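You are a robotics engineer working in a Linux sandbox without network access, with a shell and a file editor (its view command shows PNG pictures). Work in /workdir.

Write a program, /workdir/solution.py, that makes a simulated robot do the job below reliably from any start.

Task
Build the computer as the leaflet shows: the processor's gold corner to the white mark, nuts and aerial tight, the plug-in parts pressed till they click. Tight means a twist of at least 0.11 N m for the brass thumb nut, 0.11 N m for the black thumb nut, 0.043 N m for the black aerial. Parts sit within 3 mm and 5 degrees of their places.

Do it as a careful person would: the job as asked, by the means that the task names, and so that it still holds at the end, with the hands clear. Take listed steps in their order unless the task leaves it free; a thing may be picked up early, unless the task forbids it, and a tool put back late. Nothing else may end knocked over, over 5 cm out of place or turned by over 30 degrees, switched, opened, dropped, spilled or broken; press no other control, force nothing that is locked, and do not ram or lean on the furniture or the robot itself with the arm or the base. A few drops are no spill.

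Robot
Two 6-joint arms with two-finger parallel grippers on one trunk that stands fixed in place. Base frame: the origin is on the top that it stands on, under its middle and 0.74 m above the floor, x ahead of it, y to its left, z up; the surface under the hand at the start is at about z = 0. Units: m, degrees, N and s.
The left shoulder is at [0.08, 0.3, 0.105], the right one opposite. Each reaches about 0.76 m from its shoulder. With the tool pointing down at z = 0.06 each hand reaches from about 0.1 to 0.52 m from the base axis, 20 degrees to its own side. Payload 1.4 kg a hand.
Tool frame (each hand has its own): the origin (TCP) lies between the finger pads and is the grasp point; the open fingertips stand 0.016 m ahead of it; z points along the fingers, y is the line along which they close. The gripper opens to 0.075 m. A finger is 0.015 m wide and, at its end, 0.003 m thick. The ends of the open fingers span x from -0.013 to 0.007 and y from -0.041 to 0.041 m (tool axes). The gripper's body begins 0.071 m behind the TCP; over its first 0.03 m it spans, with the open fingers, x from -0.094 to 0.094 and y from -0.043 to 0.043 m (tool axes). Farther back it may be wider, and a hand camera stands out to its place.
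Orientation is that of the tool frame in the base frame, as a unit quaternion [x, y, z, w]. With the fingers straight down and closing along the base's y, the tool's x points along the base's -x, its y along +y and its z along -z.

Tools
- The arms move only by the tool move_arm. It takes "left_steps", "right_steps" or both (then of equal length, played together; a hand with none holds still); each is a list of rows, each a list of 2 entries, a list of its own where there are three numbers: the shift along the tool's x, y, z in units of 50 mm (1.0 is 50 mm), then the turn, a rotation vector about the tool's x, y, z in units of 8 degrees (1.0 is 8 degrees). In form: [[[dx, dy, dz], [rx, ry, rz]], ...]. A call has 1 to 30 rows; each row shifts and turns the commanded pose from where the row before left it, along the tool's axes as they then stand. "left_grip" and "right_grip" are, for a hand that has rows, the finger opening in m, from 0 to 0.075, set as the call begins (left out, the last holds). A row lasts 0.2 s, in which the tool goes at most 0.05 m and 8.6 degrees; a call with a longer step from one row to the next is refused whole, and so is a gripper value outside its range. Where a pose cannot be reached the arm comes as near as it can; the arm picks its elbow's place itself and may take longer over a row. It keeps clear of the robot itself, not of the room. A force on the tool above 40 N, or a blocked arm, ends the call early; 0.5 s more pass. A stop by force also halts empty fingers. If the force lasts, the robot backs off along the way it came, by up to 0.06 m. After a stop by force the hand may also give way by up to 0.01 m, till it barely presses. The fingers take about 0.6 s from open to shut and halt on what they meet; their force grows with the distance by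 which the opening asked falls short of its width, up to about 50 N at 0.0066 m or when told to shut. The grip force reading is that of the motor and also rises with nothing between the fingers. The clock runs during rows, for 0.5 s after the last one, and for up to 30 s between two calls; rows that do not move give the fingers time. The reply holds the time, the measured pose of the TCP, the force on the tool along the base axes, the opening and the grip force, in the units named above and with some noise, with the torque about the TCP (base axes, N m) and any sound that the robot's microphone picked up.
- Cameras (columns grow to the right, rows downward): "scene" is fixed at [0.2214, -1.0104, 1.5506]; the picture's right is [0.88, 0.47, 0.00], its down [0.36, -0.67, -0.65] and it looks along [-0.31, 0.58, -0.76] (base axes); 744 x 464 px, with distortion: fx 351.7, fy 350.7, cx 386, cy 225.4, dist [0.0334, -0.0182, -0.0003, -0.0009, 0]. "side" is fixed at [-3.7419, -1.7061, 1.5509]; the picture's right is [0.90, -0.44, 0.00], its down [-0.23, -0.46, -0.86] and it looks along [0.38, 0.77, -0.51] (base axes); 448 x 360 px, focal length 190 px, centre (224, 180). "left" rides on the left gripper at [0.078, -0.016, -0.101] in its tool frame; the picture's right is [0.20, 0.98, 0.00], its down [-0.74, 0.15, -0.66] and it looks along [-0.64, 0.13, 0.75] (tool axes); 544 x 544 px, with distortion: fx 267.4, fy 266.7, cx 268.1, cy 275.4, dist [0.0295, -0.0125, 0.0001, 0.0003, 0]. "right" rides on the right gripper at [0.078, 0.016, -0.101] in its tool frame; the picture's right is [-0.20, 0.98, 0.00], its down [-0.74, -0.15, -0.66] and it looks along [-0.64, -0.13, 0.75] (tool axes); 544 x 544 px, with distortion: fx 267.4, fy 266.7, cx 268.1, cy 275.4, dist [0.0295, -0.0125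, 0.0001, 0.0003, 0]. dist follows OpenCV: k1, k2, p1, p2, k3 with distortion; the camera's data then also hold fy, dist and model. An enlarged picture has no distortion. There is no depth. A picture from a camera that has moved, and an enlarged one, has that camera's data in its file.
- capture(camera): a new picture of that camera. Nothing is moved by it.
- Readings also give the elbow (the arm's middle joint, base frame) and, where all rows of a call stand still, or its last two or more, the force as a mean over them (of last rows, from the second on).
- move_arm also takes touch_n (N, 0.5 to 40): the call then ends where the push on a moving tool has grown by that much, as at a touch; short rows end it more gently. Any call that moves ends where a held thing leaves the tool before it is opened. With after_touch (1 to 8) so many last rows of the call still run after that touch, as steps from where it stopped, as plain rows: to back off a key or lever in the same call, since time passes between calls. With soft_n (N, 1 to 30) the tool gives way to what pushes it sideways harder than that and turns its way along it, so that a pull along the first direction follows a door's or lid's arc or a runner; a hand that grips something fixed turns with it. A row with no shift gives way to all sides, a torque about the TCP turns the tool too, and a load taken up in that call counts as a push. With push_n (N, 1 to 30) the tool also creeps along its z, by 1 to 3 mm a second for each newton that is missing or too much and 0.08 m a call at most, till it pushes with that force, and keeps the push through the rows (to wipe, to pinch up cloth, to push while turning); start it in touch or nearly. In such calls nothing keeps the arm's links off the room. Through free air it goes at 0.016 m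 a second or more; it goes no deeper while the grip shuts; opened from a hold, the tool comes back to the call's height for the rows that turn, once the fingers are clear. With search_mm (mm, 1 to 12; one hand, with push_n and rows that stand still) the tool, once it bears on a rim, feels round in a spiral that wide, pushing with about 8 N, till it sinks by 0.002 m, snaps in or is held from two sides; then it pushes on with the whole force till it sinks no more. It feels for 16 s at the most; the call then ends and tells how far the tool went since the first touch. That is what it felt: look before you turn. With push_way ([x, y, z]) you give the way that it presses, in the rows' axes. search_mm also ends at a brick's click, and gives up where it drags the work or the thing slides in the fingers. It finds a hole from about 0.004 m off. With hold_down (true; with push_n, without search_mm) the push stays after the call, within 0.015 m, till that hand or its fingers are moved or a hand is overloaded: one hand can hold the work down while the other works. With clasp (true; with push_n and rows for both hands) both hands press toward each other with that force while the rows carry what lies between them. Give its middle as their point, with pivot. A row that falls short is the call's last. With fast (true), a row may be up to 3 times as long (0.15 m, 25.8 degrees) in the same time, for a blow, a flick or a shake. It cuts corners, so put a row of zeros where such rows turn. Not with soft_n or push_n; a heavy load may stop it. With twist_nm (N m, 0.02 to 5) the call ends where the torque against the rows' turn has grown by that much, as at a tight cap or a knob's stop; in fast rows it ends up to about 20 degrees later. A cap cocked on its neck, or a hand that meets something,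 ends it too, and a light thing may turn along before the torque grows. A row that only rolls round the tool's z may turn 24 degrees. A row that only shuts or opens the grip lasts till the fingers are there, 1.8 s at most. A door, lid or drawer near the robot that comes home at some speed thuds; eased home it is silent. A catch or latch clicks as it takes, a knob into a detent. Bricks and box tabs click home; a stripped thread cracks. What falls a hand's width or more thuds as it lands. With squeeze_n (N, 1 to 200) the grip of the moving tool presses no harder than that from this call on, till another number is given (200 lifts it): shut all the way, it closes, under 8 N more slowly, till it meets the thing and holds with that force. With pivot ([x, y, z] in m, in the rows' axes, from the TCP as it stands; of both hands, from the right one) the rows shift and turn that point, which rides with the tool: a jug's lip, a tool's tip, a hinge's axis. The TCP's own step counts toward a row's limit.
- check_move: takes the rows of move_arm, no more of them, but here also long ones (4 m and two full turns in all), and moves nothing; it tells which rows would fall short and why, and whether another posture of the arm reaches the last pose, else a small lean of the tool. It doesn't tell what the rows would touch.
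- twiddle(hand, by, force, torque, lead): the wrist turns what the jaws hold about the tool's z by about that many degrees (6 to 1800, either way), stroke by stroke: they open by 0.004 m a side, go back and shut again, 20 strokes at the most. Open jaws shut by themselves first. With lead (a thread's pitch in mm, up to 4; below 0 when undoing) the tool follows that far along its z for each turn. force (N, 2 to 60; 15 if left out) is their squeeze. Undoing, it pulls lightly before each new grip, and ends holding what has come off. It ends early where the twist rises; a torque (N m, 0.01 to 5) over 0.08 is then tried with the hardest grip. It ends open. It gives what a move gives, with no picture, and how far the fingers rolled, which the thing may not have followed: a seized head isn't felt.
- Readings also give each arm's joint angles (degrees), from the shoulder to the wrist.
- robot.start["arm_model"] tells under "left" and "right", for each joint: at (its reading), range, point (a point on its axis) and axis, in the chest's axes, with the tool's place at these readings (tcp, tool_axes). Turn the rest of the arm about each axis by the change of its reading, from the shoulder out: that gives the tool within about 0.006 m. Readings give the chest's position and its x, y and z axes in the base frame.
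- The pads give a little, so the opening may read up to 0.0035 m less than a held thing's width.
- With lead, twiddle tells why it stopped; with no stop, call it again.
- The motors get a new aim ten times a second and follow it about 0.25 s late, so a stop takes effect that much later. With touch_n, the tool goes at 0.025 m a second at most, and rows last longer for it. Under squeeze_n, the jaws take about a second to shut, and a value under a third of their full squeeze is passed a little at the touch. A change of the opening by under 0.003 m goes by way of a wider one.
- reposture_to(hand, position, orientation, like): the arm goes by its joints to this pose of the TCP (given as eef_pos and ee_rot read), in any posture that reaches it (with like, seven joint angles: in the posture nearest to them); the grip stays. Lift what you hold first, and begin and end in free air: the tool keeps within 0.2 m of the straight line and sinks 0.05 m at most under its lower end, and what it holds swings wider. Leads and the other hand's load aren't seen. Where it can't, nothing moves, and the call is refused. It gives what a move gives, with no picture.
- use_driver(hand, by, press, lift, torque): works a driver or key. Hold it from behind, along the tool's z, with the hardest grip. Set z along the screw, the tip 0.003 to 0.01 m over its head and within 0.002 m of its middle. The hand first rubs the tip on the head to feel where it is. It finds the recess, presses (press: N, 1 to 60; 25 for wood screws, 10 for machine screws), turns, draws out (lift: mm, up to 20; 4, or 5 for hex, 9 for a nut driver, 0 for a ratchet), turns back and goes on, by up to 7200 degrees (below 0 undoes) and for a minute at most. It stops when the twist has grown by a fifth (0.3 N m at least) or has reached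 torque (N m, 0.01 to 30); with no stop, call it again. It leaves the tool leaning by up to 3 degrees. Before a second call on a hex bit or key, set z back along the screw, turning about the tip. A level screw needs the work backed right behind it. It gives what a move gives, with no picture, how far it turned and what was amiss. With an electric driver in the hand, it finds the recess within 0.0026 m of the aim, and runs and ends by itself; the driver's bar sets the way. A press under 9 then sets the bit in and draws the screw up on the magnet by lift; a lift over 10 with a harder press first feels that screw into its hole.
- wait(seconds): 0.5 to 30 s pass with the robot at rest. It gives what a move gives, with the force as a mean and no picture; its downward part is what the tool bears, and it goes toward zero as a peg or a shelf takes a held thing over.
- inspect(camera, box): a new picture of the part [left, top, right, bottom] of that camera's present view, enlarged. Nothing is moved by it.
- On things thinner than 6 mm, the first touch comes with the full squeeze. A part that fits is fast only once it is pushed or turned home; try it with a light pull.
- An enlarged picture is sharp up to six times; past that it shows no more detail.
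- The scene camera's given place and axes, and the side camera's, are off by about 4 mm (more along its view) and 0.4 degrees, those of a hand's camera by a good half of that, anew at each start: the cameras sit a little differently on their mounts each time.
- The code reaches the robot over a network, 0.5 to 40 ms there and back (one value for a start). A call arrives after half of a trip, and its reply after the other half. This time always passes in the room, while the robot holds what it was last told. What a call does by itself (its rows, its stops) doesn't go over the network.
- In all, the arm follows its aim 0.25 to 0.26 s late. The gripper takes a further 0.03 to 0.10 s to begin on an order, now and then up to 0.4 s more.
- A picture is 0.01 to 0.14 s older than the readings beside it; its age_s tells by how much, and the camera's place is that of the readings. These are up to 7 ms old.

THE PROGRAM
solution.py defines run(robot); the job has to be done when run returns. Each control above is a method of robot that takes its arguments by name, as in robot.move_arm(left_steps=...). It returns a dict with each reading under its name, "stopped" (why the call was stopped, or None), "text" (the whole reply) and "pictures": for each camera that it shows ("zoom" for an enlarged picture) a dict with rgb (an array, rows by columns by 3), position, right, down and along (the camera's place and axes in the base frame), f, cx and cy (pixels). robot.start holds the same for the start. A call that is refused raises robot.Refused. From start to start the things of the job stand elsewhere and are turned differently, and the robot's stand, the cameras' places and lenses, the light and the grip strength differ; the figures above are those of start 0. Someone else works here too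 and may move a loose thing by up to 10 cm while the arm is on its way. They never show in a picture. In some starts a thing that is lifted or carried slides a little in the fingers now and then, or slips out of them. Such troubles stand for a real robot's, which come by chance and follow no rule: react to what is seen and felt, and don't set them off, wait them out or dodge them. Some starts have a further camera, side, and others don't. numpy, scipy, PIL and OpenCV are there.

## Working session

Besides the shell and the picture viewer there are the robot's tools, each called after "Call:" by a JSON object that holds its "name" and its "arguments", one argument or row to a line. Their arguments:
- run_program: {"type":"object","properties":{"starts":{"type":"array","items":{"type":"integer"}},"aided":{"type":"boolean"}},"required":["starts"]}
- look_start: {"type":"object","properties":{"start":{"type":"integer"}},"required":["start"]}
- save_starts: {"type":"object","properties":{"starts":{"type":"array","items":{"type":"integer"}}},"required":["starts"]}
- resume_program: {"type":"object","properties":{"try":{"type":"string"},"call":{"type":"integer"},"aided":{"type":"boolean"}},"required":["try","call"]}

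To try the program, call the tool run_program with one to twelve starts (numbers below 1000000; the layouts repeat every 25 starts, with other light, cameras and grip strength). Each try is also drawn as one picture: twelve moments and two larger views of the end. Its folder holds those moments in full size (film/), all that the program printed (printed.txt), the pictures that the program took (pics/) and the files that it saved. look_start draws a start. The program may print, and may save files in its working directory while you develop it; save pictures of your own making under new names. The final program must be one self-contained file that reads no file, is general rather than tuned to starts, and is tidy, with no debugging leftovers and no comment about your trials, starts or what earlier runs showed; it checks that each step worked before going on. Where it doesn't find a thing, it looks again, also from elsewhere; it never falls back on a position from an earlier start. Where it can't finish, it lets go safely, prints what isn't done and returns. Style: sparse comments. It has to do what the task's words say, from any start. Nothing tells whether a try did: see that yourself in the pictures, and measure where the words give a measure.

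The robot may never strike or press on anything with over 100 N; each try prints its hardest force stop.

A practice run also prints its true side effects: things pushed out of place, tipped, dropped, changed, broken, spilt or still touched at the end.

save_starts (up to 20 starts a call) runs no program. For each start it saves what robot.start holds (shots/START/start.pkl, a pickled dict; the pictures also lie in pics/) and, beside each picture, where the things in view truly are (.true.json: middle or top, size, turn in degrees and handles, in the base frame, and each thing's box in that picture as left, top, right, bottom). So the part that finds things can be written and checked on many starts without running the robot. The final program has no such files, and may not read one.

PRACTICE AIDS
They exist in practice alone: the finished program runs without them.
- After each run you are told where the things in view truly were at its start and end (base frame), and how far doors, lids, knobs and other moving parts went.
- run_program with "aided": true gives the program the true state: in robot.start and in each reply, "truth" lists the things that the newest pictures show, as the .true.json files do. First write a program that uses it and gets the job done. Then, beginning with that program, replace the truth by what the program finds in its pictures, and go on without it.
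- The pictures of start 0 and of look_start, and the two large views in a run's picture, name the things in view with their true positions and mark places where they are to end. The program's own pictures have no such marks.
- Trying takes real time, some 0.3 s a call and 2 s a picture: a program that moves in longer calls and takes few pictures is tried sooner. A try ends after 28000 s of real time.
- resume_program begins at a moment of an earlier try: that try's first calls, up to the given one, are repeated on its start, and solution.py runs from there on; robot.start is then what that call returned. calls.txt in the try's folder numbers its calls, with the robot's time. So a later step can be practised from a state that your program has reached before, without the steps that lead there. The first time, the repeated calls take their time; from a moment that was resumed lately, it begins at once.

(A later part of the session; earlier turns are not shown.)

```bash
cd /workdir && ls src dev && wc -l src/*.py && cat src/g_scene2.py
```

```text
dev:
_e.py
base0.py
base1.py
build.py
ck
cover.py
ed.py
errfit.py
errfit2.py
errfit3.py
g_board.py
g_finger.py
g_frame.py
g_parts.py
g_stand.py
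gb.py
kin0.py
lg
lint.py
logger.py
mont.py
obs.py
pr.py
sm
t1.py
t2.py
t3.py
t4.py
t_choose.py
t_dbg.py
t_entry.py
t_est.py
t_find.py
t_fit.py
t_fric.py
t_hunt.py
t_ident.py
t_plan.py
t_sight.py
t_slide.py
t_slide2.py
t_survey.py
u.py
x_drop.py
x_fetch.py
x_nut.py
x_opts.py
x_self.py

src:
a_geo.py
b_shape.py
c_things.py
d_vision.py
d_vision2.py
e_chain.py
f_arm.py
g_scene.py
g_scene2.py
h_work.py
i_screw.py
j_job.py
    99 src/a_geo.py
   200 src/b_shape.py
   161 src/c_things.py
   228 src/d_vision.py
    94 src/d_vision2.py
   127 src/e_chain.py
   263 src/f_arm.py
   191 src/g_scene.py
   183 src/g_scene2.py
   211 src/h_work.py
   145 src/i_screw.py
    82 src/j_job.py
  1984 total


# ---------------------------------------------------------------- choosing grips

X, Y, Z = rot(UP * 90 * DEG), np.eye(3), rot([90 * DEG, 0, 0])
STEEP = -0.55
SLANTS = [quarter + angle for quarter in range(0, 360, 90) for angle in (0, 15, 30, 42, 48, 60, 75)]


@dataclasses.dataclass
class Grip:
    tool: np.ndarray  # in the part's frame
    width: float
    opening: float
    spare: bool = False  # only good for moving the part about
    aside: float = 0.0  # how far the closing fingers draw the part


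@dataclasses.dataclass
class Spot:
    """Where a part is taken or left."""

    place: np.ndarray
    base: Thing = None
    cost: float = 0.0
    period: int = 360  # it may be turned by multiples of this
    final: bool = False


@dataclasses.dataclass
class Handling:
    """How a part is gripped and fitted, in millimetres and degrees."""

    width: float
    point: tuple  # between the fingertips, in the part's frame
    yaws: tuple
    leans: tuple
    rise: float  # how far above its seat it first meets the mouth
    room: float = 10.0  # how much wider the fingers open
    lift: float = 20.0  # frees it from where it stood
    tolerance: float = 1.8
    clicks: bool = False
    turns: float = 0.0  # of its thread
    squeeze: float = 200.0  # N with which it is tightened
    twist: float = 0.0  # N m to which it is tightened
    pinches: tuple = ()  # width, axis and point of each way to take it when it lies badly
    asides: tuple = ()  # how far it may stand off the middle of the fingers, where the robot's own body is in the way
    stowed: tuple = ()  # the shifts along its x and turns about its y with which it fits into the stand

    @property
    def opening(self):
        return min(self.width + self.room, 75)

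    @property
    def inside(self):
        return max(self.rise - 3.5, 0.7)

    def grips(self):
        return [Grip(hand_pose(*self.point, yaw, lean), self.width, self.opening) for lean in self.leans for yaw in self.yaws]

    def spare_grips(self, shape):
        """Grips from all sides, none so deep that the fingertips stand out beyond the part."""
        grips = [Grip(hand_pose(*self.point, 0, lean) @ at(y=aside), self.width, self.opening + 2 * abs(aside), True, aside)
                 for aside in self.asides for lean in (-24, -32, -39)]
        for (width, axis, point), yaw, slant in itertools.product(self.pinches, (0, 180), SLANTS):
            tool = at(*point) @ pose(rotation=axis) @ hand_pose(0, 0, 0, yaw, slant)
            tips, way = apply(tool, FINGERTIP), np.abs(tool[:3, 2])
            beyond = np.where(tool[:3, 2] > 0, tips - shape.corners.max(0), shape.corners.min(0) - tips).max(0) + 0.3 * MM
            back = max(*(beyond[way > -STEEP] / way[way > -STEEP]), 0)
            grip = Grip(tool @ pose(-UP * back), width, min(width + 12, 75), True)
            if shape.distance(apply(grip.tool, hand_points(grip.opening * MM))) > 1.5 * MM:
                grips.append(grip)
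        return grips


def cheapest_way(costs, starts):
    """The spot and grip of each pick and release on the way from one of the first spots to the last."""
    onward = stop = np.r_[np.full(len(costs) - 1, np.inf), 0]
    for _ in range(5):
        held = costs + onward[:, None]
        lying = costs + held.min(0)
        onward = np.minimum(stop, lying.min(1))
    steps, spot = [], onward[:starts].argmin()
    while onward[spot] < stop[spot]:
        grip = lying[spot].argmin()
        steps += [(spot, grip), (spot := starts + held[starts:, grip].argmin(), grip)]
    return steps


def stances(shape):
    """The ways in which a shape stands on the table, and what their wobble costs."""
    found = []
    for turn, yaw in itertools.product(QUARTER_TURNS, (0, 30, 60)):
        place = shape.grounded(pose(rotation=turn) @ pose(-shape.centre))
        corners = apply(place, shape.corners)
        wobble = corners[:, 2].max() / np.ptp(corners[corners[:, 2] < 1.5 * MM, :2], axis=0).min()
        if wobble < 12 and not any(shape.coincides(at(yaw=yaw) @ place, other.place) for other in found):
            found.append(Spot(at(yaw=yaw) @ place, cost=wobble / 2))
    return found


class Planner(Scene):
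    """Finds the easiest way to get a part into the grip in which it is fitted."""

    def awkwardness(self, arm, part, grip, place, lift):
        """How little room the joints and the hand have with the part at a place, and at some height above it."""
        tool, points = place @ grip.tool, hand_points(grip.opening * MM)
        if tool[2, 2] > STEEP or abs(tool[2, 1]) > 0.6:
            return np.inf
        hand = apply(tool, points)
        if (hand[:, 2] + points[:, 2] / 20).min() < min(part.shape.lowest(place), 0):
            return np.inf
        low = arm.solve(tool)
        high = None if low is None else arm.solve(raised(tool, lift), low)
        if high is None:
            return np.inf
        hand = np.vstack([hand, hand + UP * lift * MM])
        room, own_room = clearance(hand, arm.surroundings(part)), clearance(hand, [self.fixture])
        if room < -2.5:
            return np.inf
        cramped = (30 - own_room) / 8 + max(170 - arm.radius(apply(tool, -0.15 * UP)), 0) / 40
        leaning = 4 * (1 + tool[2, 2]) + 8 * abs(tool[2, 1]) + 10 * ((hand[:, 0] - 0.7 * hand[:, 2]).max() > LEAFLET)
        return 6 / (0.1 + min(map(arm.chain.margin, (low, high)))) + 6 / (0.3 + max(room, 0)) - 15 * min(room, 0) + cramped + leaning

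    def rests(self, arm, part, handling):
        """Where a part may be put down on its way: on the freest spots of the table, or in the stand."""
        def crowding(centre):
            rings = [np.c_[ring(part.shape.radius + gap * MM, 60), np.full(60, gap / 3 * MM)] for gap in (0, 20, 50, 90)]
            return sum(1 / (1 + max(clearance(centre[:3, 3] + points, arm.surroundings(part)), 0)) / 3 ** k for k, points in enumerate(rings))

        grid = [arm.polar(radius, bearing, 0) for radius in (220, 250, 190, 160) for bearing in sorted(range(-70, 71, 10), key=abs)]
        centres = []
        for centre in sorted((at(*tool[:2, 3] / MM, 0, yaw_of(tool)) for tool in grid), key=crowding):
            if len(centres) < 3 and all(np.linalg.norm((centre - other)[:2, 3]) > 50 * MM for other in centres):
                centres.append(centre)
        poses = stances(part.shape)
        rests = [Spot(centre @ stance.place, None, stance.cost + cost, part.shape.period)
                 for centre in centres for cost in [3 + 50 * crowding(centre)] for stance in poses]
        for shift, angle in handling.stowed:
            turn = at(shift) @ pose(rotation=rot([0, angle * DEG, 0]))
            rests.append(Spot(self.stand.place @ self.homes[part] @ turn @ pose(-part.shape.foot(turn)), self.stand, 6, part.shape.period))
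        return rests

    def peril(self, arm, tool):
        """The cost of how near the arm comes to the robot's own body on its way to a pose."""
        def passes(spare):
            nearer = at(*unit(arm.chain.points[0, :2] - tool[:2, 3]) * spare) @ tool
            low, high = arm.solve(nearer), arm.eased(raised(nearer, 45))
            return low is not None and high is not None and arm.allows([*arm.climb(arm.joints, 180), *arm.climb(high, 180)[::-1], low])

        return np.inf if not passes(1) else 0 if passes(10) else 3 if passes(5) else 12

    def appraise(self, arm, part, grip, spot, lift):
        """Yields ever more exact costs of a grip at a spot, each with the best of the places there that look the same."""
        twins = [spot.place @ at(yaw=yaw) for yaw in range(0, 360, spot.period)]
        costs = [spot.cost + self.awkwardness(arm, part, grip, twin, lift) for twin in twins]
        place = twins[np.argmin(costs)]
        yield min(costs), place
        yield min(costs) + (0 if spot.final else self.peril(arm, place @ grip.tool)), place

    def plan(self, arm, part, handling, goal):
        """The grip, start and end of the first move on the easiest way to the goal; only promising moves are appraised."""
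        shape = part.shape
        grips = handling.grips() + handling.spare_grips(shape)
        starts = [Spot(part.place @ at(yaw=yaw)) for yaw in range(0, 360, shape.period)]
        spots = [*starts, *self.rests(arm, part, handling), Spot(goal, period=shape.period, final=True)]
        ways = np.array([start.place[:3, :3] @ grip.tool[:3, 2] for grip in grips for start in starts]) @ part.place[:3, :3]
        steep = np.array([(ways @ spot.place[2, :3]).reshape(len(grips), -1).min(1) < STEEP for spot in spots])
        spare = np.array([grip.spare for grip in grips])
        costs = np.where(steep, np.add.outer([spot.cost for spot in spots], 2.5 * spare), np.inf)
        costs[-1, spare] = np.inf
        stages, appraisals, places = np.zeros(costs.shape, int), {}, {}
        while steps := cheapest_way(costs, len(starts)):
            step = min(steps, key=lambda step: stages[step])
            spot, grip = spots[step[0]], grips[step[1]]
            if stages[step] == 2:
                note("choose", part.name, np.array([costs[s] for s in steps]).round(1), tp(grip.tool @ pose(PINCH) @ inv(pose(rotation=DOWN))), (arm.solve(places[step] @ grip.tool) / DEG).round(), *([tp(places[steps[1]])] if len(steps) > 2 else []), int((stages > 0).sum()), int((stages > 1).sum()))
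                return grip, places[step], dataclasses.replace(spots[steps[1][0]], place=places[steps[1]])
            lift = handling.rise + 9 if spot.final else handling.lift + 6
            costs[step], places[step] = next(appraisals.setdefault(step, self.appraise(arm, part, grip, spot, lift)))
            stages[step] += 1
        part.put(None)
        raise Trouble(f"there is no way to grip the {part.name}")
```

```bash
cd /workdir && cat src/h_work.py
```

```text
# ---------------------------------------------------------------- picking and placing

class Work(Planner):
    """Moving parts about."""

    def __init__(self, robot):
        super().__init__(robot)
        self.grasp = self.origin = None

    def spot(self, arm, part):
        """Looks at a part from above its grip; returns it, or what it stands on, if that is missing."""
        views = [arm.look(apply(part.place, part.shape.points))]
        if part.base is None:
            centre = pose(apply(part.place, part.shape.centre))
            fit = self.fit(views, part, about(centre, part.place, spread(8, 8, 1.2, 0.1, 0.1, 4)), 12)
            fit.merit *= colour_share(views[0], part.shape, fit.place) > 0.4
        else:
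            views.insert(0, arm.look())
            if not self.align(arm, views, part.base) and part.base is self.stand:
                return self.stand
            stocked = part.base is self.stand
            fit = self.fit(views, part, spread(0.5, 0.5, 0.05, 0.05, 0.05, 0.5) if stocked else spread(3, 3, 2, 1, 1, 3), 3 if stocked else 8)
        note("spot", part.name, fit.share, fit.merit, tw(twist_between(part.place, fit.place)))
        if fit.merit < 0.36:
            return part
        part.put(fit.place, part.base)
        return None

    def grab(self, arm, part, handling, grip):
        """Lifts a part; returns what is missing instead, if anything is."""
        top = (apply(part.place, part.shape.points)[:, 2].max() - apply(part.place @ grip.tool, PINCH)[2]) / MM + 8
        arm.travel(raised(part.place @ grip.tool, max(40, top + 15)), grip=grip.opening)
        missing = self.spot(arm, part)
        if missing:
            return missing
        tool = part.place @ grip.tool
        stages = [raised(tool @ at(y=-height * tool[2, 1]), height) for height in (top + 7, *np.linspace(top + 3, 2, int(top / 12) + 2))]
        stages = [stage for stage in stages if arm.solve(raised(stage, 3)) is not None]
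        if not stages:
            raise Trouble(f"the {part.name} is out of reach")
        way = arm.climb(arm.solve(raised(stages[0], 3)), arm.place[2, 3] / MM - 5, straight=True)
        arm.send([joints + arm.trim for joints in way[::-1]], pace=12, rest=0)
        for stage in stages:
            arm.settle(stage, PINCH, [0])
        if arm.arrive(raised(tool, -0.7 * grip.spare), PINCH, 0.9 if grip.spare else handling.tolerance) > 3 + 2 * grip.spare:
            raise Trouble(f"something is in the way at the {part.name}")
        arm.grip(0, squeeze_n=200)
        slide = twist_between(tool, arm.place)
        note("shut", arm.opening / MM, tw(slide))
        if not -4 < arm.opening / MM - grip.width < 2:
            raise Trouble(f"the fingers missed the {part.name}")
        if part in self.supports:
            self.things.append(Thing("support", self.supports.pop(part), local=part.place))
        self.origin = Spot(part.place if part.base else inv(arm.shift) @ part.place, part.base)
        part.base, part.local = arm, inv(nudged(grip.tool, slide * [1, 0, 1, 0, 1, 0]))
        self.grasp = part.local
        arm.trim += arm.sag(arm.joints) + 2 * arm.drag(arm.joints)
        arm.settle(tool, part.local[:3, 3], np.array([0.25, 1]) * handling.lift)
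        return None

    def lay(self, arm, part, handling, spot):
        """Sets the held part down, or feels it into its well of the stand."""
        if spot.base is self.stand:
            stowing = dataclasses.replace(handling, rise=handling.lift - 8, clicks=False)
            tool, point = next(self.offers(arm, part, stowing, spot.base, spot.place))
        else:
            arm.travel(raised(spot.place @ inv(part.local), handling.lift + 8))
            self.sight(arm, part, spot.base)
            tool, point = spot.place @ inv(part.local), apply(part.local, part.shape.foot(spot.place))
            arm.settle(tool, point, handling.lift + np.array([2, 0, -2]))
        arm.settle(tool, point, np.arange(arm.above(tool, point) - 4, -10, -3), free=False)
        part.put(spot.place, spot.base)
        self.withdraw(arm, arm.opening / MM + 12)

    def pick(self, arm, part, handling, goal):
        """Picks a part up, wherever it has got to and however it lies; returns the goal as it suits the grip."""
        (self.right if arm is self.left else self.left).park()
        missing = (part.base or part) if part.place is None else None
        for _ in range(8):
            if missing:
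                (self.find_stand if missing is self.stand else self.find)(arm, missing)
            grip, start, end = self.plan(arm, part, handling, goal)
            part.put(start, part.base)
            missing = self.grab(arm, part, handling, grip)
            if not missing and end.final:
                return end.place
            if not missing:
                self.lay(arm, part, handling, end)
                if start[2, 2] < 0.99 and not self.examine(arm, part, [part.place]):
                    missing = part
        raise Trouble(f"the {part.name} could not be picked up")

    def align(self, arm, views, base):
        """Corrects the hand's pose by where the first of the views shows base; tells whether it does."""
        fits = [self.fit(views[:1], base, about(arm.place, base.place, spread(*doubt)), reach, arm.shift @ base.place)
                for doubt, reach in (((3, 3, 2, 0.3, 0.3, 1), 7), ((8, 8, 2, 0.3, 0.3, 1), 18))]
        fit = fits[int(fits[1].merit > fits[0].merit + 0.03)]
        before = arm.place
        if fit.merit > 0.47:
            arm.shift = base.place @ inv(fit.place) @ arm.shift
            arm.refresh()
            for view in views:
                view.camera = arm.place @ arm.mount
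        note("base", fits[0].merit, fits[1].merit, tw(twist_between(before, arm.place)))
        return fit.merit > 0.47

    def sight(self, arm, part, base):
        """Finds out where the hand is above base, and how it holds the part, which may have slid in the fingers."""
        views = [arm.look()]
        outline = views[0].outline(part.shape, part.place)[0]
        if len(outline) and part is not self.board:
            views.append(arm.look(apply(part.place, outline)))
        if base:
            self.align(arm, views, base)
        part.local, pinch, ray = self.grasp, arm.place @ pose(PINCH), unit(PINCH - arm.mount[:3, 3])
        depth = np.r_[ray, 0, 0, 0] / (0.12 * MM)
        held = self.fit(views, part, about(pinch, part.place, spread(1, 0.3, 1, 0.1, 0.1, 0.3) + np.outer(depth, depth)), 4)
        slid = self.fit(views, part, about(pinch, part.place, spread(5, 0.3, 5, 0.3, 6, 0.3)), 12)
        shift, turn = np.split(twist_between(pinch, slid.place @ inv(part.place) @ pinch), 2)
        size = np.linalg.norm([np.cross(shift, ray) / (2 * MM), shift / (4 * MM), turn / (4 * DEG)], axis=1).max()
        note("held", held.merit, tw(twist_between(pinch, held.place @ inv(part.place) @ pinch)), slid.merit, tw(np.r_[shift, turn]), "SLID" * bool(1 < size < 5 and slid.merit > held.merit + 0.04 * (1 + size)))
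        part.put(slid.place if 1 < size < 5 and slid.merit > held.merit + 0.04 * (1 + size) else held.place, arm)

    def enter(self, arm, tool, point, handling):
        """Lowers a held part onto the mouth of its seat and slides it about there; tells whether it went in."""
        arm.settle(tool, point, handling.rise + np.array([4.5, 3.5, 2.5]))
        arm.settle(tool, point, handling.rise + np.array([1.5, 0.5, -0.5, -2, -4]), free=False)
        firm = 7 if handling.clicks else 2.5
        wiggle = [(at(), 2.5)] * 3 + [(at(*offset), 2.5) for offset in ring(1.3, 7)] + [(at(), k * firm) for k in (1, 1.5, 2)]
        wiggle += [(at(*offset, 0, (-0.7, 0.7)[k % 2]), firm) for k, offset in enumerate(ring(2.2, 10))] + [(at(), 2 * firm)]
        for offset, force in wiggle:
            if arm.above(tool, point) < handling.inside or "snap" in arm.heard:
                return True
            aim = pose(apply(tool, point)) @ offset @ pose(-apply(tool, point)) @ tool
            arm.press(aim, point, force)
            arm.steer(aim, point, free=False)
        return arm.above(tool, point) < max(handling.inside + 1.2, 3)

    def offers(self, arm, part, handling, base, goal):
        """Yields each time that the held part has entered its seat; lifts it out again for the next time."""
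        rise, foot, arm.heard = handling.rise, part.shape.foot(goal), ""
        arm.travel(raised(goal @ inv(part.local), rise + 16))
        self.sight(arm, part, base)
        for offset in [(0, 0)] * 2 + ring(1.2, 5):
            arm.settle(goal @ inv(part.local), apply(part.local, foot), rise + np.array([9, 6]))
            self.sight(arm, part, base)
            tool, point, trim = at(*offset) @ goal @ inv(part.local), apply(part.local, foot), arm.trim.copy()
            truth(self, part)
            if self.enter(arm, tool, point, handling):
                yield pose((apply(arm.place, point) - apply(tool, point)) * [1, 1, 0]) @ tool, point
            note("MISSED", offset)
            arm.trim = trim
            arm.go(raised(tool, arm.above(tool, point)), raised(tool, rise + 12), pace=4, rest=0)
        raise Trouble(f"the {part.name} does not go in")

    def withdraw(self, arm, opening):
        arm.send([arm.joints], pace=8, rest=0)
        arm.grip(opening, squeeze_n=200)
        arm.trim = arm.drag(arm.joints)
        arm.send([joints + arm.trim for joints in arm.climb(arm.joints, arm.place[2, 3] / MM + 40, straight=True)[1:]], pace=10)

    def sits(self, arm, part, goal, tilt=0.2):
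        """Looks at a part that the hand has left, if need be again from higher up; tells whether it is in its place."""
        for _ in range(2):
            views = [arm.look(), arm.look(apply(part.place, part.shape.points))]
            self.align(arm, views, part.base)
            fit = self.fit(views, part, spread(1.5, 1.5, 0.7, tilt, tilt, 1), 4, goal)
            part.put(fit.place, part.base)
            miss = twist_between(goal, part.place)
            note("check", part.name, fit.merit, tw(miss))
            truth(self, part)
            if (fit.merit > 0.3 and np.linalg.norm(miss[:3]) < 3 * MM and abs(miss[5]) < 3 * DEG
                    and np.linalg.norm(miss[3:5]) < min(2.2 * DEG, 2.4 * MM / part.shape.radius)):
                return True
            self.withdraw(arm, arm.opening / MM)
        return False

    def mount(self, arm, part, handling, base, seat):
        """Fits a part into its seat on base."""
        goal = self.pick(arm, part, handling, base.place @ seat)
        for tool, point in self.offers(arm, part, handling, base, goal):
            arm.settle(tool, point, np.r_[np.arange(arm.above(tool, point) - 4, 0, -4), -1], free=False)
            for force in (4, 4, 7, 10, 13, 16, 19) if handling.clicks else (4, 4, 7):
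                height = arm.press(tool, point, force)
                if "snap" in arm.heard:
                    break
            arm.press(tool, point, 0)
            if "snap" in arm.heard if handling.clicks else height < 3:
                break
        part.put(part.place, base)
        self.withdraw(arm, handling.opening)
        if handling.clicks:
            note("sits", self.sits(arm, part, goal))
            part.put(goal, base)
        elif not self.sits(arm, part, goal, 3):
            raise Trouble(f"the {part.name} does not sit right")

    def let_go(self, arm, part, handling):
        """Frees the hand after trouble: what it holds goes back where it came from, or else straight down."""
        if part.base is arm:
                return self.lay(arm, part, handling, self.origin)
        if part.base is arm:
                arm.settle(arm.place, part.local[:3, 3], -np.arange(4, arm.place[2, 3] / MM, 4), free=False)
            if part.base is arm:
                part.put(part.place)
            self.withdraw(arm, max(handling.opening, arm.opening / MM + 6))
```

```bash
cd /workdir && cat src/f_arm.py src/g_scene.py
```

```text
# ---------------------------------------------------------------- arms

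SLACK = np.array([0.6, 0.6, 0.08]) * DEG
FRICTION = 0.28 * DEG


class Trouble(Exception):
    """A step did not go as it should."""


class Arm:
    def __init__(self, robot, side, things):
        self.robot, self.side, self.things = robot, side, things
        self.outward = 1 if side == "left" else -1
        self.chain = Chain(robot.start["arm_model"][side], np.array(robot.start["chest position"]))
        self.calibration = Calibration(self.chain)
        self.shift = np.eye(4)
        self.trim = np.zeros(6)
        self.heard = ""
        self.parked = False
        self.absorb(robot.start)
        self.command = self.joints.copy()
        picture = robot.start["pictures"][side]
        axes = Rotation.from_matrix(np.array([picture["right"], picture["down"], picture["along"]]).T)
        self.mount = inv(self.chain.forward(self.joints)) @ pose(picture["position"], axes.as_matrix())
        self.lens = View(picture, np.eye(4))

    def absorb(self, reply):
        reading = pose(reply[f"{self.side}_eef_pos"], Rotation.from_quat(reply[f"{self.side}_ee_rot"]).as_matrix())
        rounded = np.array(reply[f"{self.side}_joint angles"])[MOVING_JOINTS] * DEG
        exact = self.chain.inverse(reading, rounded)
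        self.joints = rounded if exact is None else exact
        self.opening = reply[f"{self.side}_opening"]
        self.force = np.array(reply[f"{self.side}_contact_force"])
        self.torque = np.array(reply[f"{self.side}_ft_torque"])
        self.heard += reply.get("text", "")
        self.refresh()

    def refresh(self):
        self.place = self.shift @ self.calibration.tool(self.joints)

    def load(self):
        return [thing for thing in self.things if thing.base is self]

    def surroundings(self, *without):
        return [thing for thing in self.things if thing.place is not None and thing.base is not self and thing not in without]

    def solve(self, tool, seed=None):
        joints = self.calibration.joints(inv(self.shift) @ tool, seed)
        return joints if joints is not None and self.chain.margin(joints) > 0 else None

    def eased(self, tool):
        """Joint angles for a pose, with the tool leaning outward as far as that takes."""
        axis = unit(np.cross(tool[:3, 3] - self.chain.points[0], UP))
        for lean in range(0, 75, 3):
            joints = self.solve(pose(tool[:3, 3], rot(axis * lean * DEG) @ tool[:3, :3]))
            if joints is not None and self.chain.margin(joints) > 1.5:
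                return joints
        return None

    def between(self, stations, pace, swing=7):
        """Joint angles through the stations, at most pace millimetres and swing degrees a row."""
        path = []
        for a, b in zip(stations, stations[1:]):
            speed = max(np.linalg.norm(self.chain.jacobian(joints)[:3] @ (b - a)) for joints in (a, (a + b) / 2, b))
            turn = max(np.linalg.norm(self.chain.jacobian(joints)[3:] @ (b - a)) for joints in (a, b))
            count = int(max(speed / MM / pace, turn / DEG / swing, np.abs(b - a).max() / DEG / (1.3 * swing))) + 1
            path += [a + (b - a) * (k + 1) / count for k in range(count)]
        return path

    def rows(self, path):
        poses = [self.chain.forward(joints) for joints in [self.command, *path]]
        steps = [twist_between(a, b) for a, b in zip(poses, poses[1:])]
        return {f"{self.side}_steps": [[(step[:3] / 0.05).round(6).tolist(), (step[3:] / DEG / 8).round(6).tolist()] for step in steps]}

    def allows(self, stations):
        """Whether the arm stays clear of the robot itself on its way through the stations."""
        path = self.between([self.command, *stations], 40, 20)
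        path = path[::-1 - len(path) // 30][::-1]
        return "would meet" not in self.robot.check_move(**self.rows(path))["text"]

    def send(self, stations, pace=30, rest=2, grip=None, **options):
        """Commands the joints through the stations."""
        path = self.between([self.command, *stations], pace, 21 if options.get("fast") else 7)
        path += [[self.command, *stations][-1]] * rest
        if grip is not None:
            options[f"{self.side}_grip"] = float(np.clip(grip * MM, 0, 0.075))
        while path:
            reply = self.robot.move_arm(**self.rows(path[:30]), **options)
            self.command, path = path[:30][-1], path[30:]
            self.absorb(reply)
            if reply["stopped"] or "out of reach" in reply["text"]:
                self.regain()
                path[:1] = self.between([self.command, *path[:1]], pace)
            for part in self.load():
                if self.opening < 3 * MM:
                    part.base = part.local = None
                    raise Trouble(f"the {part.name} slipped out of the fingers")
            if reply["stopped"] and (self.load() or "left the tool" not in reply["stopped"]):
                raise Trouble(f"the {self.side} arm was stopped")

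    def regain(self):
        """Makes the commanded pose known again after a stop."""
        self.command, reading = self.joints, self.chain.forward(self.joints)
        with contextlib.suppress(self.robot.Refused):
            self.absorb(self.robot.reposture_to(hand=self.side, position=reading[:3, 3].tolist(),
                                                orientation=Rotation.from_matrix(reading[:3, :3]).as_quat().tolist(),
                                                like=np.insert(self.joints / DEG, 2, 0).tolist()))

    def go(self, *tools, **options):
        """Moves in straight lines through the poses."""
        stations, last = [], self.shift @ self.calibration.tool(self.command - self.trim)
        for tool in tools:
            step = twist_between(last, tool)
            count = int(max(np.linalg.norm(step[:3]) / (10 * MM), np.linalg.norm(step[3:]) / (6.8 * DEG))) + 1
            for k in range(count):
                stations.append(self.solve(nudged(last, step * (k + 1) / count), (stations or [self.command])[-1]))
                if stations[-1] is None:
                    raise Trouble(f"the {self.side} arm cannot reach that far")
            last = tool
        self.send([joints + self.trim for joints in stations], **options)

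    def grip(self, opening, **options):
        self.send([], rest=5, grip=opening, **options)

    def climb(self, joints, height, straight=False):
        """Joint angles on the way up to a height, which unless straight bends away from the arm's own foot."""
        tool, stations = self.shift @ self.calibration.tool(joints), [joints]
        start, outward = tool[2, 3] / MM, (tool[:2, 3] - self.chain.points[0, :2]) / MM
        if start < height:
            for level in np.linspace(start, height, int((height - start) / 20) + 2)[1:]:
                aside = 0 if straight else np.clip(2 * (level - max(start, 60)), 0, max(190 - np.linalg.norm(outward), 0))
                stations.append(self.eased(at(*unit(outward) * aside, level - start) @ tool))
        return [station for station in stations if station is not None]

    def travel(self, tool, grip=None):
        """Goes up, over whatever is in the way, and down to the pose."""
        self.shift = np.eye(4)
        self.refresh()
        goal = self.solve(tool)
        goal = self.eased(tool) if goal is None else goal
        if goal is None:
            raise Trouble(f"the {self.side} arm cannot reach that far")
        points = np.vstack([hand_points(0.075)[::3], *(apply(part.local, part.shape.points) for part in self.load())])
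        for height in (90, 120, 150, 180, 220, 260):
            up, down = self.climb(self.joints, height), self.climb(goal, height)
            swept = np.vstack([apply(self.calibration.tool(joints), points) for joints in self.between([up[-1], down[-1]], 20)])
            if (swept[:, 2].min() > 60 * MM and clearance(swept, self.surroundings()) > 22
                    and self.allows([*up, down[-1]])):
                break
        self.trim = self.sag(goal) - self.drag(goal)
        self.parked = False
        legs = [(up[1:], 0, None), (down[::-1], 3, grip)] if grip and up[1:] else [(up[1:] + down[::-1], 3, grip)]
        for stations, rest, opening in legs:
            self.send([joints + self.trim for joints in stations], rest=rest, grip=opening)

    def strain(self, joints, force, point):
        """The offsets of the joints' commands that exert an upward force at a point in the tool's axes."""
        lever = self.chain.forward(joints)[:3, :3] @ point
        return self.chain.jacobian(joints).T @ np.r_[UP, np.cross(lever, UP)] * force / STIFFNESS

    def drag(self, joints):
        """The offsets of the joints' commands that overcome their friction on the way up."""
        return FRICTION * np.tanh(2 * np.linalg.solve(self.chain.jacobian(joints), np.r_[UP, 0, 0, 0]))

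    def sag(self, joints):
        return sum((self.strain(joints, part.weight, part.local[:3, 3]) for part in self.load()), np.zeros(6))

    def steer(self, tool, point, free=True):
        """Trims the command so that a point in the tool's axes comes to rest where it would with the tool at this pose."""
        miss = apply(tool, point) - apply(self.place, point)
        turn = rotvec(tool[:3, :3] @ self.place[:3, :3].T)
        turn = (turn - turn.clip(-SLACK, SLACK)) * [free, free, 1]
        wanted = np.r_[miss.clip(-4 * MM, 4 * MM) * [1, 1, 0.8 * free] - np.cross(turn, self.place[:3, :3] @ point), turn]
        self.trim = (self.trim + 0.7 * np.linalg.solve(self.chain.jacobian(self.joints), wanted)).clip(-5 * DEG, 5 * DEG)
        return miss / MM

    def settle(self, tool, point, heights, free=True):
        """Comes down to a pose in small steps, which keeps the joints' friction on one side; returns the last miss."""
        for height in heights:
            self.go(raised(tool, height), pace=6, rest=1)
            miss = self.steer(raised(tool, height), point, free)
            note("  settle", height, -miss, -rotvec(tool[:3, :3] @ self.place[:3, :3].T) / DEG, self.force)
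            if not free and miss[2] < -2:
                break
        return miss

    def arrive(self, tool, point, tolerance):
        """Comes to rest at a pose, as nearly as it can; returns the miss."""
        miss = self.settle(tool, point, [0])
        for _ in range(7):
            if np.abs(miss).max() < tolerance:
                break
            if miss[2] > tolerance:
                self.go(raised(tool, 7), pace=6, rest=0)
            miss = self.settle(tool, point, [0])
        return np.abs(miss).max()

    def above(self, tool, point):
        return (apply(self.place, point) - apply(tool, point))[2] / MM

    def press(self, tool, point, force):
        """Pushes straight down at a point in the tool's axes; returns how far that stays above its place."""
        joints = self.solve(raised(tool, self.above(tool, point)), self.joints)
        self.send([joints + self.trim + self.strain(joints, -force, point)], pace=4, rest=1)
        note("  press", force, (apply(self.place, point) - apply(tool, point)) / MM, -rotvec(tool[:3, :3] @ self.place[:3, :3].T) / DEG, self.force)
        return self.above(tool, point)

    def look(self, points=None, box=None):
        """A view from the hand's camera, enlarged round the points if any are given."""
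        camera = self.place @ self.mount
        if points is not None:
            size = len(self.lens.rgb)
            pixels = self.lens.pixels(apply(inv(camera), points)).clip(0, size)
            half = np.clip(np.ptp(pixels, axis=0).max() / 2 + 25, 60, size / 2)
            middle = np.clip((pixels.min(0) + pixels.max(0)) / 2, half, size - half)
            box = np.r_[middle - half, middle + half].round().tolist() if half < 0.4 * size else None
        if box is None:
            view = View(self.robot.capture(camera=self.side)["pictures"][self.side], camera)
        else:
            view = View(self.robot.inspect(camera=self.side, box=box)["pictures"]["zoom"], camera)
        view.mask_hand(self.mount, self.opening)
        view.arm, view.joints = self, self.joints
        return view

    def learn(self, view, thing, fit):
        """Improves the calibration by a sight of a thing that stands level and still."""
        level = at(*fit.place[:2, 3] / MM, thing.height, yaw_of(fit.place))
        self.calibration.add(thing.name, level, spread(30, 30, 1, 0.1, 0.1, 10), view.joints,
                             self.mount @ inv(view.camera) @ fit.place, fit.info)
        self.refresh()

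    def calibrate_mount(self):
        self.grip(60)
        view = View(self.robot.inspect(camera=self.side, box=[170, 190, 370, 390])["pictures"]["zoom"], np.eye(4))
        fit = fit_edges([view], finger_shape(self.opening), inv(self.mount), spread(2, 2, 2, 0.25, 0.25, 0.25), 7)
        if fit.share > 0.4:
            self.mount = inv(fit.place)

    def viewpoint(self, point, distance, yaw, lean):
        """The tool's pose that puts a point in the part of the picture which the fingers leave free."""
        tool = hand_pose(0, 0, 0, yaw, lean)
        for _ in range(3):
            tool[:3, 3] = point - tool[:3, :3] @ apply(self.mount, unit(np.array([0, -0.5, 1])) * distance * MM)
            joints = self.eased(tool)
            tool = tool if joints is None else self.shift @ self.calibration.tool(joints)
        return tool

    def radius(self, point):
        return np.linalg.norm((point - self.chain.points[0])[:2]) / MM

    def bearing(self, point):
        return np.arctan2(*(point - self.chain.points[0])[1::-1]) / DEG

    def polar(self, radius, bearing, height, lean=0, twist=0):
        return pose(self.chain.points[0] * [1, 1, 0], rot(UP * bearing * DEG)) @ hand_pose(radius, 0, height, twist, lean)

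    def park(self):
        if not self.parked:
            self.travel(self.polar(200, 40 * self.outward, 200, 12))
        self.parked = True


# ---------------------------------------------------------------- finding things

TABLE = np.array([[0.03, -0.62], [0.58, 0.62]])
LEAFLET = 0.52
SCAN = ((260, 25, 200), (160, 45, 145), (160, -15, 145), (160, -70, 145), (260, -5, 200), (260, -45, 200))
LEVEL = spread(20, 20, 1.5, 0.3, 0.3, 10)


class Scene:
    """What stands where."""

    def __init__(self, robot):
        self.frame = Thing("frame", frame_shape(), 8)
        self.stand = Thing("parts stand", stand_shape())
        self.board = Thing("main board", board_shape(), 23.6, 2.5)
        self.processor = Thing("processor", processor_shape(), 16)
        self.sink = Thing("heat sink", sink_shape(), weight=1.0)
        self.fan = Thing("fan", fan_shape())
        self.supply = Thing("power supply", supply_shape(), weight=3.5)
        self.brass = [Thing("brass nut", nut_shape(GOLD)) for _ in range(2)]
        self.black = [Thing("black nut", nut_shape(BLACK)) for _ in range(2)]
        self.memory = [Thing("memory stick", memory_shape(), base=self.stand, local=at(0, y, 8)) for y in (66, 30)]
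        self.disks = [Thing("disk", disk_shape(), weight=1.0, base=self.stand, local=at(x, -38, 8)) for x in (24, 66)]
        self.card = Thing("network card", card_shape(), base=self.stand, local=at(-16, -38, 8) @ pose(rotation=rot([0, -3 * DEG, 0])))
        self.stick = Thing("boot stick", stick_shape(), base=self.stand, local=at(-64, -12, 8))
        self.aerial = Thing("aerial", aerial_shape(), base=self.stand, local=at(-64, -62, 8))
        self.fixture = Thing("robot", fixture_shape(), local=np.eye(4))
        self.things = [self.frame, self.stand, self.board, self.processor, self.sink, self.fan, self.supply, *self.brass,
                       *self.black, *self.memory, *self.disks, self.card, self.stick, self.aerial, self.fixture]
        self.homes = {thing: thing.local for thing in self.things if thing.base is self.stand}
        self.supports = {self.board: rest_shape(), self.processor: block_shape()}
        self.left, self.right = (Arm(robot, side, self.things) for side in ("left", "right"))

    def around(self, thing):
        return [other for other in self.things if other is not thing and other.place is not None
                and np.linalg.norm(other.place[:3, 3] - thing.place[:3, 3]) < 0.25]

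    def fit(self, views, thing, prior, reach, anchor=None):
        return fit_edges(views, thing.shape, thing.place, prior, reach, self.around(thing), anchor)

    def detail(self, view, thing):
        return view.detail(thing.shape, thing.place, [other for other in self.around(thing) if other.base is not thing])

    def search(self, views, thing, area=TABLE, prior=LEVEL, count=12):
        """The best fit of a thing that stands anywhere in the area, if there is a good one."""
        before, best = (thing.base, thing.local), None
        taken = [other for other in self.things if other is not thing and other.base is None and other.place is not None
                 and other.shape.paint]
        places, grain = candidates(views, thing.shape, thing.height * MM, area, count, taken)
        for place in places:
            thing.put(place)
            for view in sorted(views, key=lambda view: -self.detail(view, thing))[:2]:
                thing.put(place)
                fit = self.fit([view], thing, prior, 4 * grain)
                thing.put(fit.place)
                fit.view = view
                if (fit.merit > (best.merit if best else 0.38) and self.detail(view, thing) > 0.35
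                        and colour_share(view, thing.shape, fit.place) > 0.45):
                    best = fit
        thing.base, thing.local = before
        return best

    def find_frame(self, arm, view):
        """Finds the frame in a view whose tilt is not yet known."""
        camera = view.camera
        for tilt in sorted(np.mgrid[-6:7:3, -6:7:3].reshape(2, -1).T, key=np.linalg.norm):
            view.camera = pose(camera[:3, 3], rot(np.r_[tilt, 0] * DEG) @ camera[:3, :3])
            fit = self.search([view], self.frame, prior=spread(30, 30, 15, 3, 3, 10), count=3)
            if fit and fit.share > 0.75:
                arm.learn(view, self.frame, fit)
                return True
        return False

    def calibrate(self, arm):
        """Looks round the table, and at the frame from several sides; returns the views of the table."""
        arm.travel(arm.polar(260, 0, 200))
        arm.calibrate_mount()
        views = self.scan(arm)
        if not self.find_frame(arm, views[-1]):
            arm.travel(arm.polar(220, -40 * arm.outward, 210))
            if not self.find_frame(arm, arm.look()):
                raise Trouble("the frame is not to be seen")
        for x, y, twist, lean in ((-40, -40, 0, 25), (-40, -30, 70, 0), (-40, -30, -70, 0), (-60, 10, 20, 5)):
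            self.frame.put(arm.calibration.marks[self.frame.name][0])
            point = apply(self.frame.place, np.array([x, y + 30 * arm.outward, 0]) * MM)
            arm.travel(arm.viewpoint(point, 240, arm.bearing(point) + twist, lean))
            view = arm.look()
            fit = self.fit([view], self.frame, spread(10, 10, 5, 2, 2, 3), 15)
            if fit.share > 0.7:
                arm.learn(view, self.frame, fit)
        arm.park()
        return views

    def scan(self, arm, turn=0):
        views = []
        for radius, bearing, height in SCAN:
            arm.travel(arm.polar(radius, (bearing + turn) * arm.outward, height), grip=75)
            views.append(arm.look())
        return views

    def survey(self):
        views = self.calibrate(self.left) + self.calibrate(self.right)
        self.left.calibration.agree(self.frame.name, self.frame.place)
        for thing in (self.board, self.stand, self.supply, self.sink, self.fan, self.processor, *self.brass, *self.black):
            for view in views:
                view.camera = view.arm.calibration.tool(view.joints) @ view.arm.mount
            large = thing in (self.board, self.stand)
            fit = self.search(views, thing, prior=spread(20, 20, 5, 1, 1, 10) if large else LEVEL)
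            if fit:
                thing.put(fit.place)
                if large:
                    fit.view.arm.learn(fit.view, thing, fit)
                    thing.put(fit.view.arm.calibration.marks[thing.name][0])
            note("found", thing.name, fit and fit.merit, fit and tp(thing.place))
        for nuts in (self.brass, self.black):
            nuts.sort(key=lambda nut: 0 if nut.place is None else -self.right.radius(nut.place[:3, 3]))

    def refine(self, views, thing, place):
        """Fits a thing to each view by itself, as no camera's pose is exact, and merges the fits."""
        lever = thing.shape.radius / MM * DEG
        thing.put(place)
        for reach in (2.5 + 4 * lever, 2.5, 2):
            prior = about(pose(thing.shape.centre), np.eye(4), spread(*[reach] * 3, *[reach / lever] * 3))
            fits = [self.fit([view], thing, prior, reach) for view in views]
            weights = [np.linalg.inv(np.linalg.inv(fit.info + prior) + np.linalg.inv(prior) / 8) for fit in fits]
            pull = sum(weight @ twist_between(thing.place, fit.place) for weight, fit in zip(weights, fits))
            thing.put(nudged(thing.place, np.linalg.solve(sum(weights), pull)))
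        fits = [self.fit([view], thing, spread(1, 1, 1, 0.4, 0.4, 0.4), 2) for view in views]
        count = sum(fit.count for fit in fits)
        coloured = np.mean([colour_share(view, thing.shape, fit.place) for view, fit in zip(views, fits)]) > 0.4
        return Fit(thing.place, count=count, merit=coloured * sum(fit.merit * fit.count for fit in fits) / (count + 10))

    def identify(self, views, thing, places):
        """The fits of a thing at the places and of their look-alikes, the best first."""
        fits = []
        for place, turn in itertools.product(places, thing.shape.lookalikes()):
            if not any(thing.shape.coincides(place @ turn, fit.place) for fit in fits):
                fits.append(self.refine(views, thing, place @ turn))
        return sorted(fits, key=lambda fit: (0.25 - fit.merit) * fit.count)

    def circle(self, arm, point, distance, points=None):
        """Views of a point from several sides, enlarged round the points if any are given."""
        aim, views = arm.polar(np.clip(arm.radius(point), 150, 430), arm.bearing(point), point[2] / MM)[:3, 3], []
        for twist, lean in ((70, 5), (0, 25), (0, 0), (-70, 5)):
            with contextlib.suppress(Trouble):
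                arm.travel(arm.viewpoint(aim, distance, arm.bearing(aim) + twist, lean), grip=75)
                views.append(arm.look(points))
        if not views:
            raise Trouble(f"the {arm.side} arm cannot look there")
        return views

    def examine(self, arm, thing, places):
        """Looks closely at the places, which lie together; tells whether the thing is there, and takes in how it lies."""
        shape, before = thing.shape, (thing.place, thing.base)
        views = self.circle(arm, apply(places[0], shape.centre), 215 + shape.radius / MM, apply(places[0], shape.points))
        fit = self.identify(views, thing, places)[0]
        note("examine", thing.name, fit.merit, fit.count, tp(fit.place))
        if fit.merit < 0.45:
            thing.put(*before)
        elif before[1] and shape.coincides(before[0], fit.place):
            thing.put(*before)
        else:
            thing.put(shape.rested(fit.place))
        return fit.merit >= 0.45

    def find(self, arm, thing):
        """Looks for a part that is not where it was: first nearby, then all over the arm's side of the table."""
        last = (arm if thing.place is None else thing).place[:3, 3] * [1, 1, 0]
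        grid = [arm.polar(radius, bearing, 0)[:3, 3] for radius, step in ((170, 45), (330, 25)) for bearing in range(-2 * step, 3 * step, step)]
        for point in [last] + sorted(grid, key=lambda point: np.linalg.norm(point - last)):
            thing.put(None)
            views = self.circle(arm, point, 270)
            fits = self.identify(views, thing, Hunt(views, thing.shape, arm.surroundings(self.fixture)).poses(point, 6))
            for _ in range(2):
                note("find", thing.name, *([fits[0].merit, fits[0].count, tp(fits[0].place)] if fits else []))
                thing.put(None)
                near = [fit for fit in fits if np.linalg.norm(apply(fit.place - fits[0].place, thing.shape.centre)) < thing.shape.radius]
                if near and near[0].merit > 0.4 and self.examine(arm, thing, [fit.place for fit in near[:4]]):
                    return
                fits = [fit for fit in fits if fit not in near]
        raise Trouble(f"the {thing.name} is not to be seen")

    def find_stand(self, arm, stand):
        for turn in (0, 12, -12):
            fit = self.search(self.scan(arm, turn), stand)
            if fit:
                stand.put(fit.place)
                return
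        raise Trouble(f"the {stand.name} is not to be seen")
```

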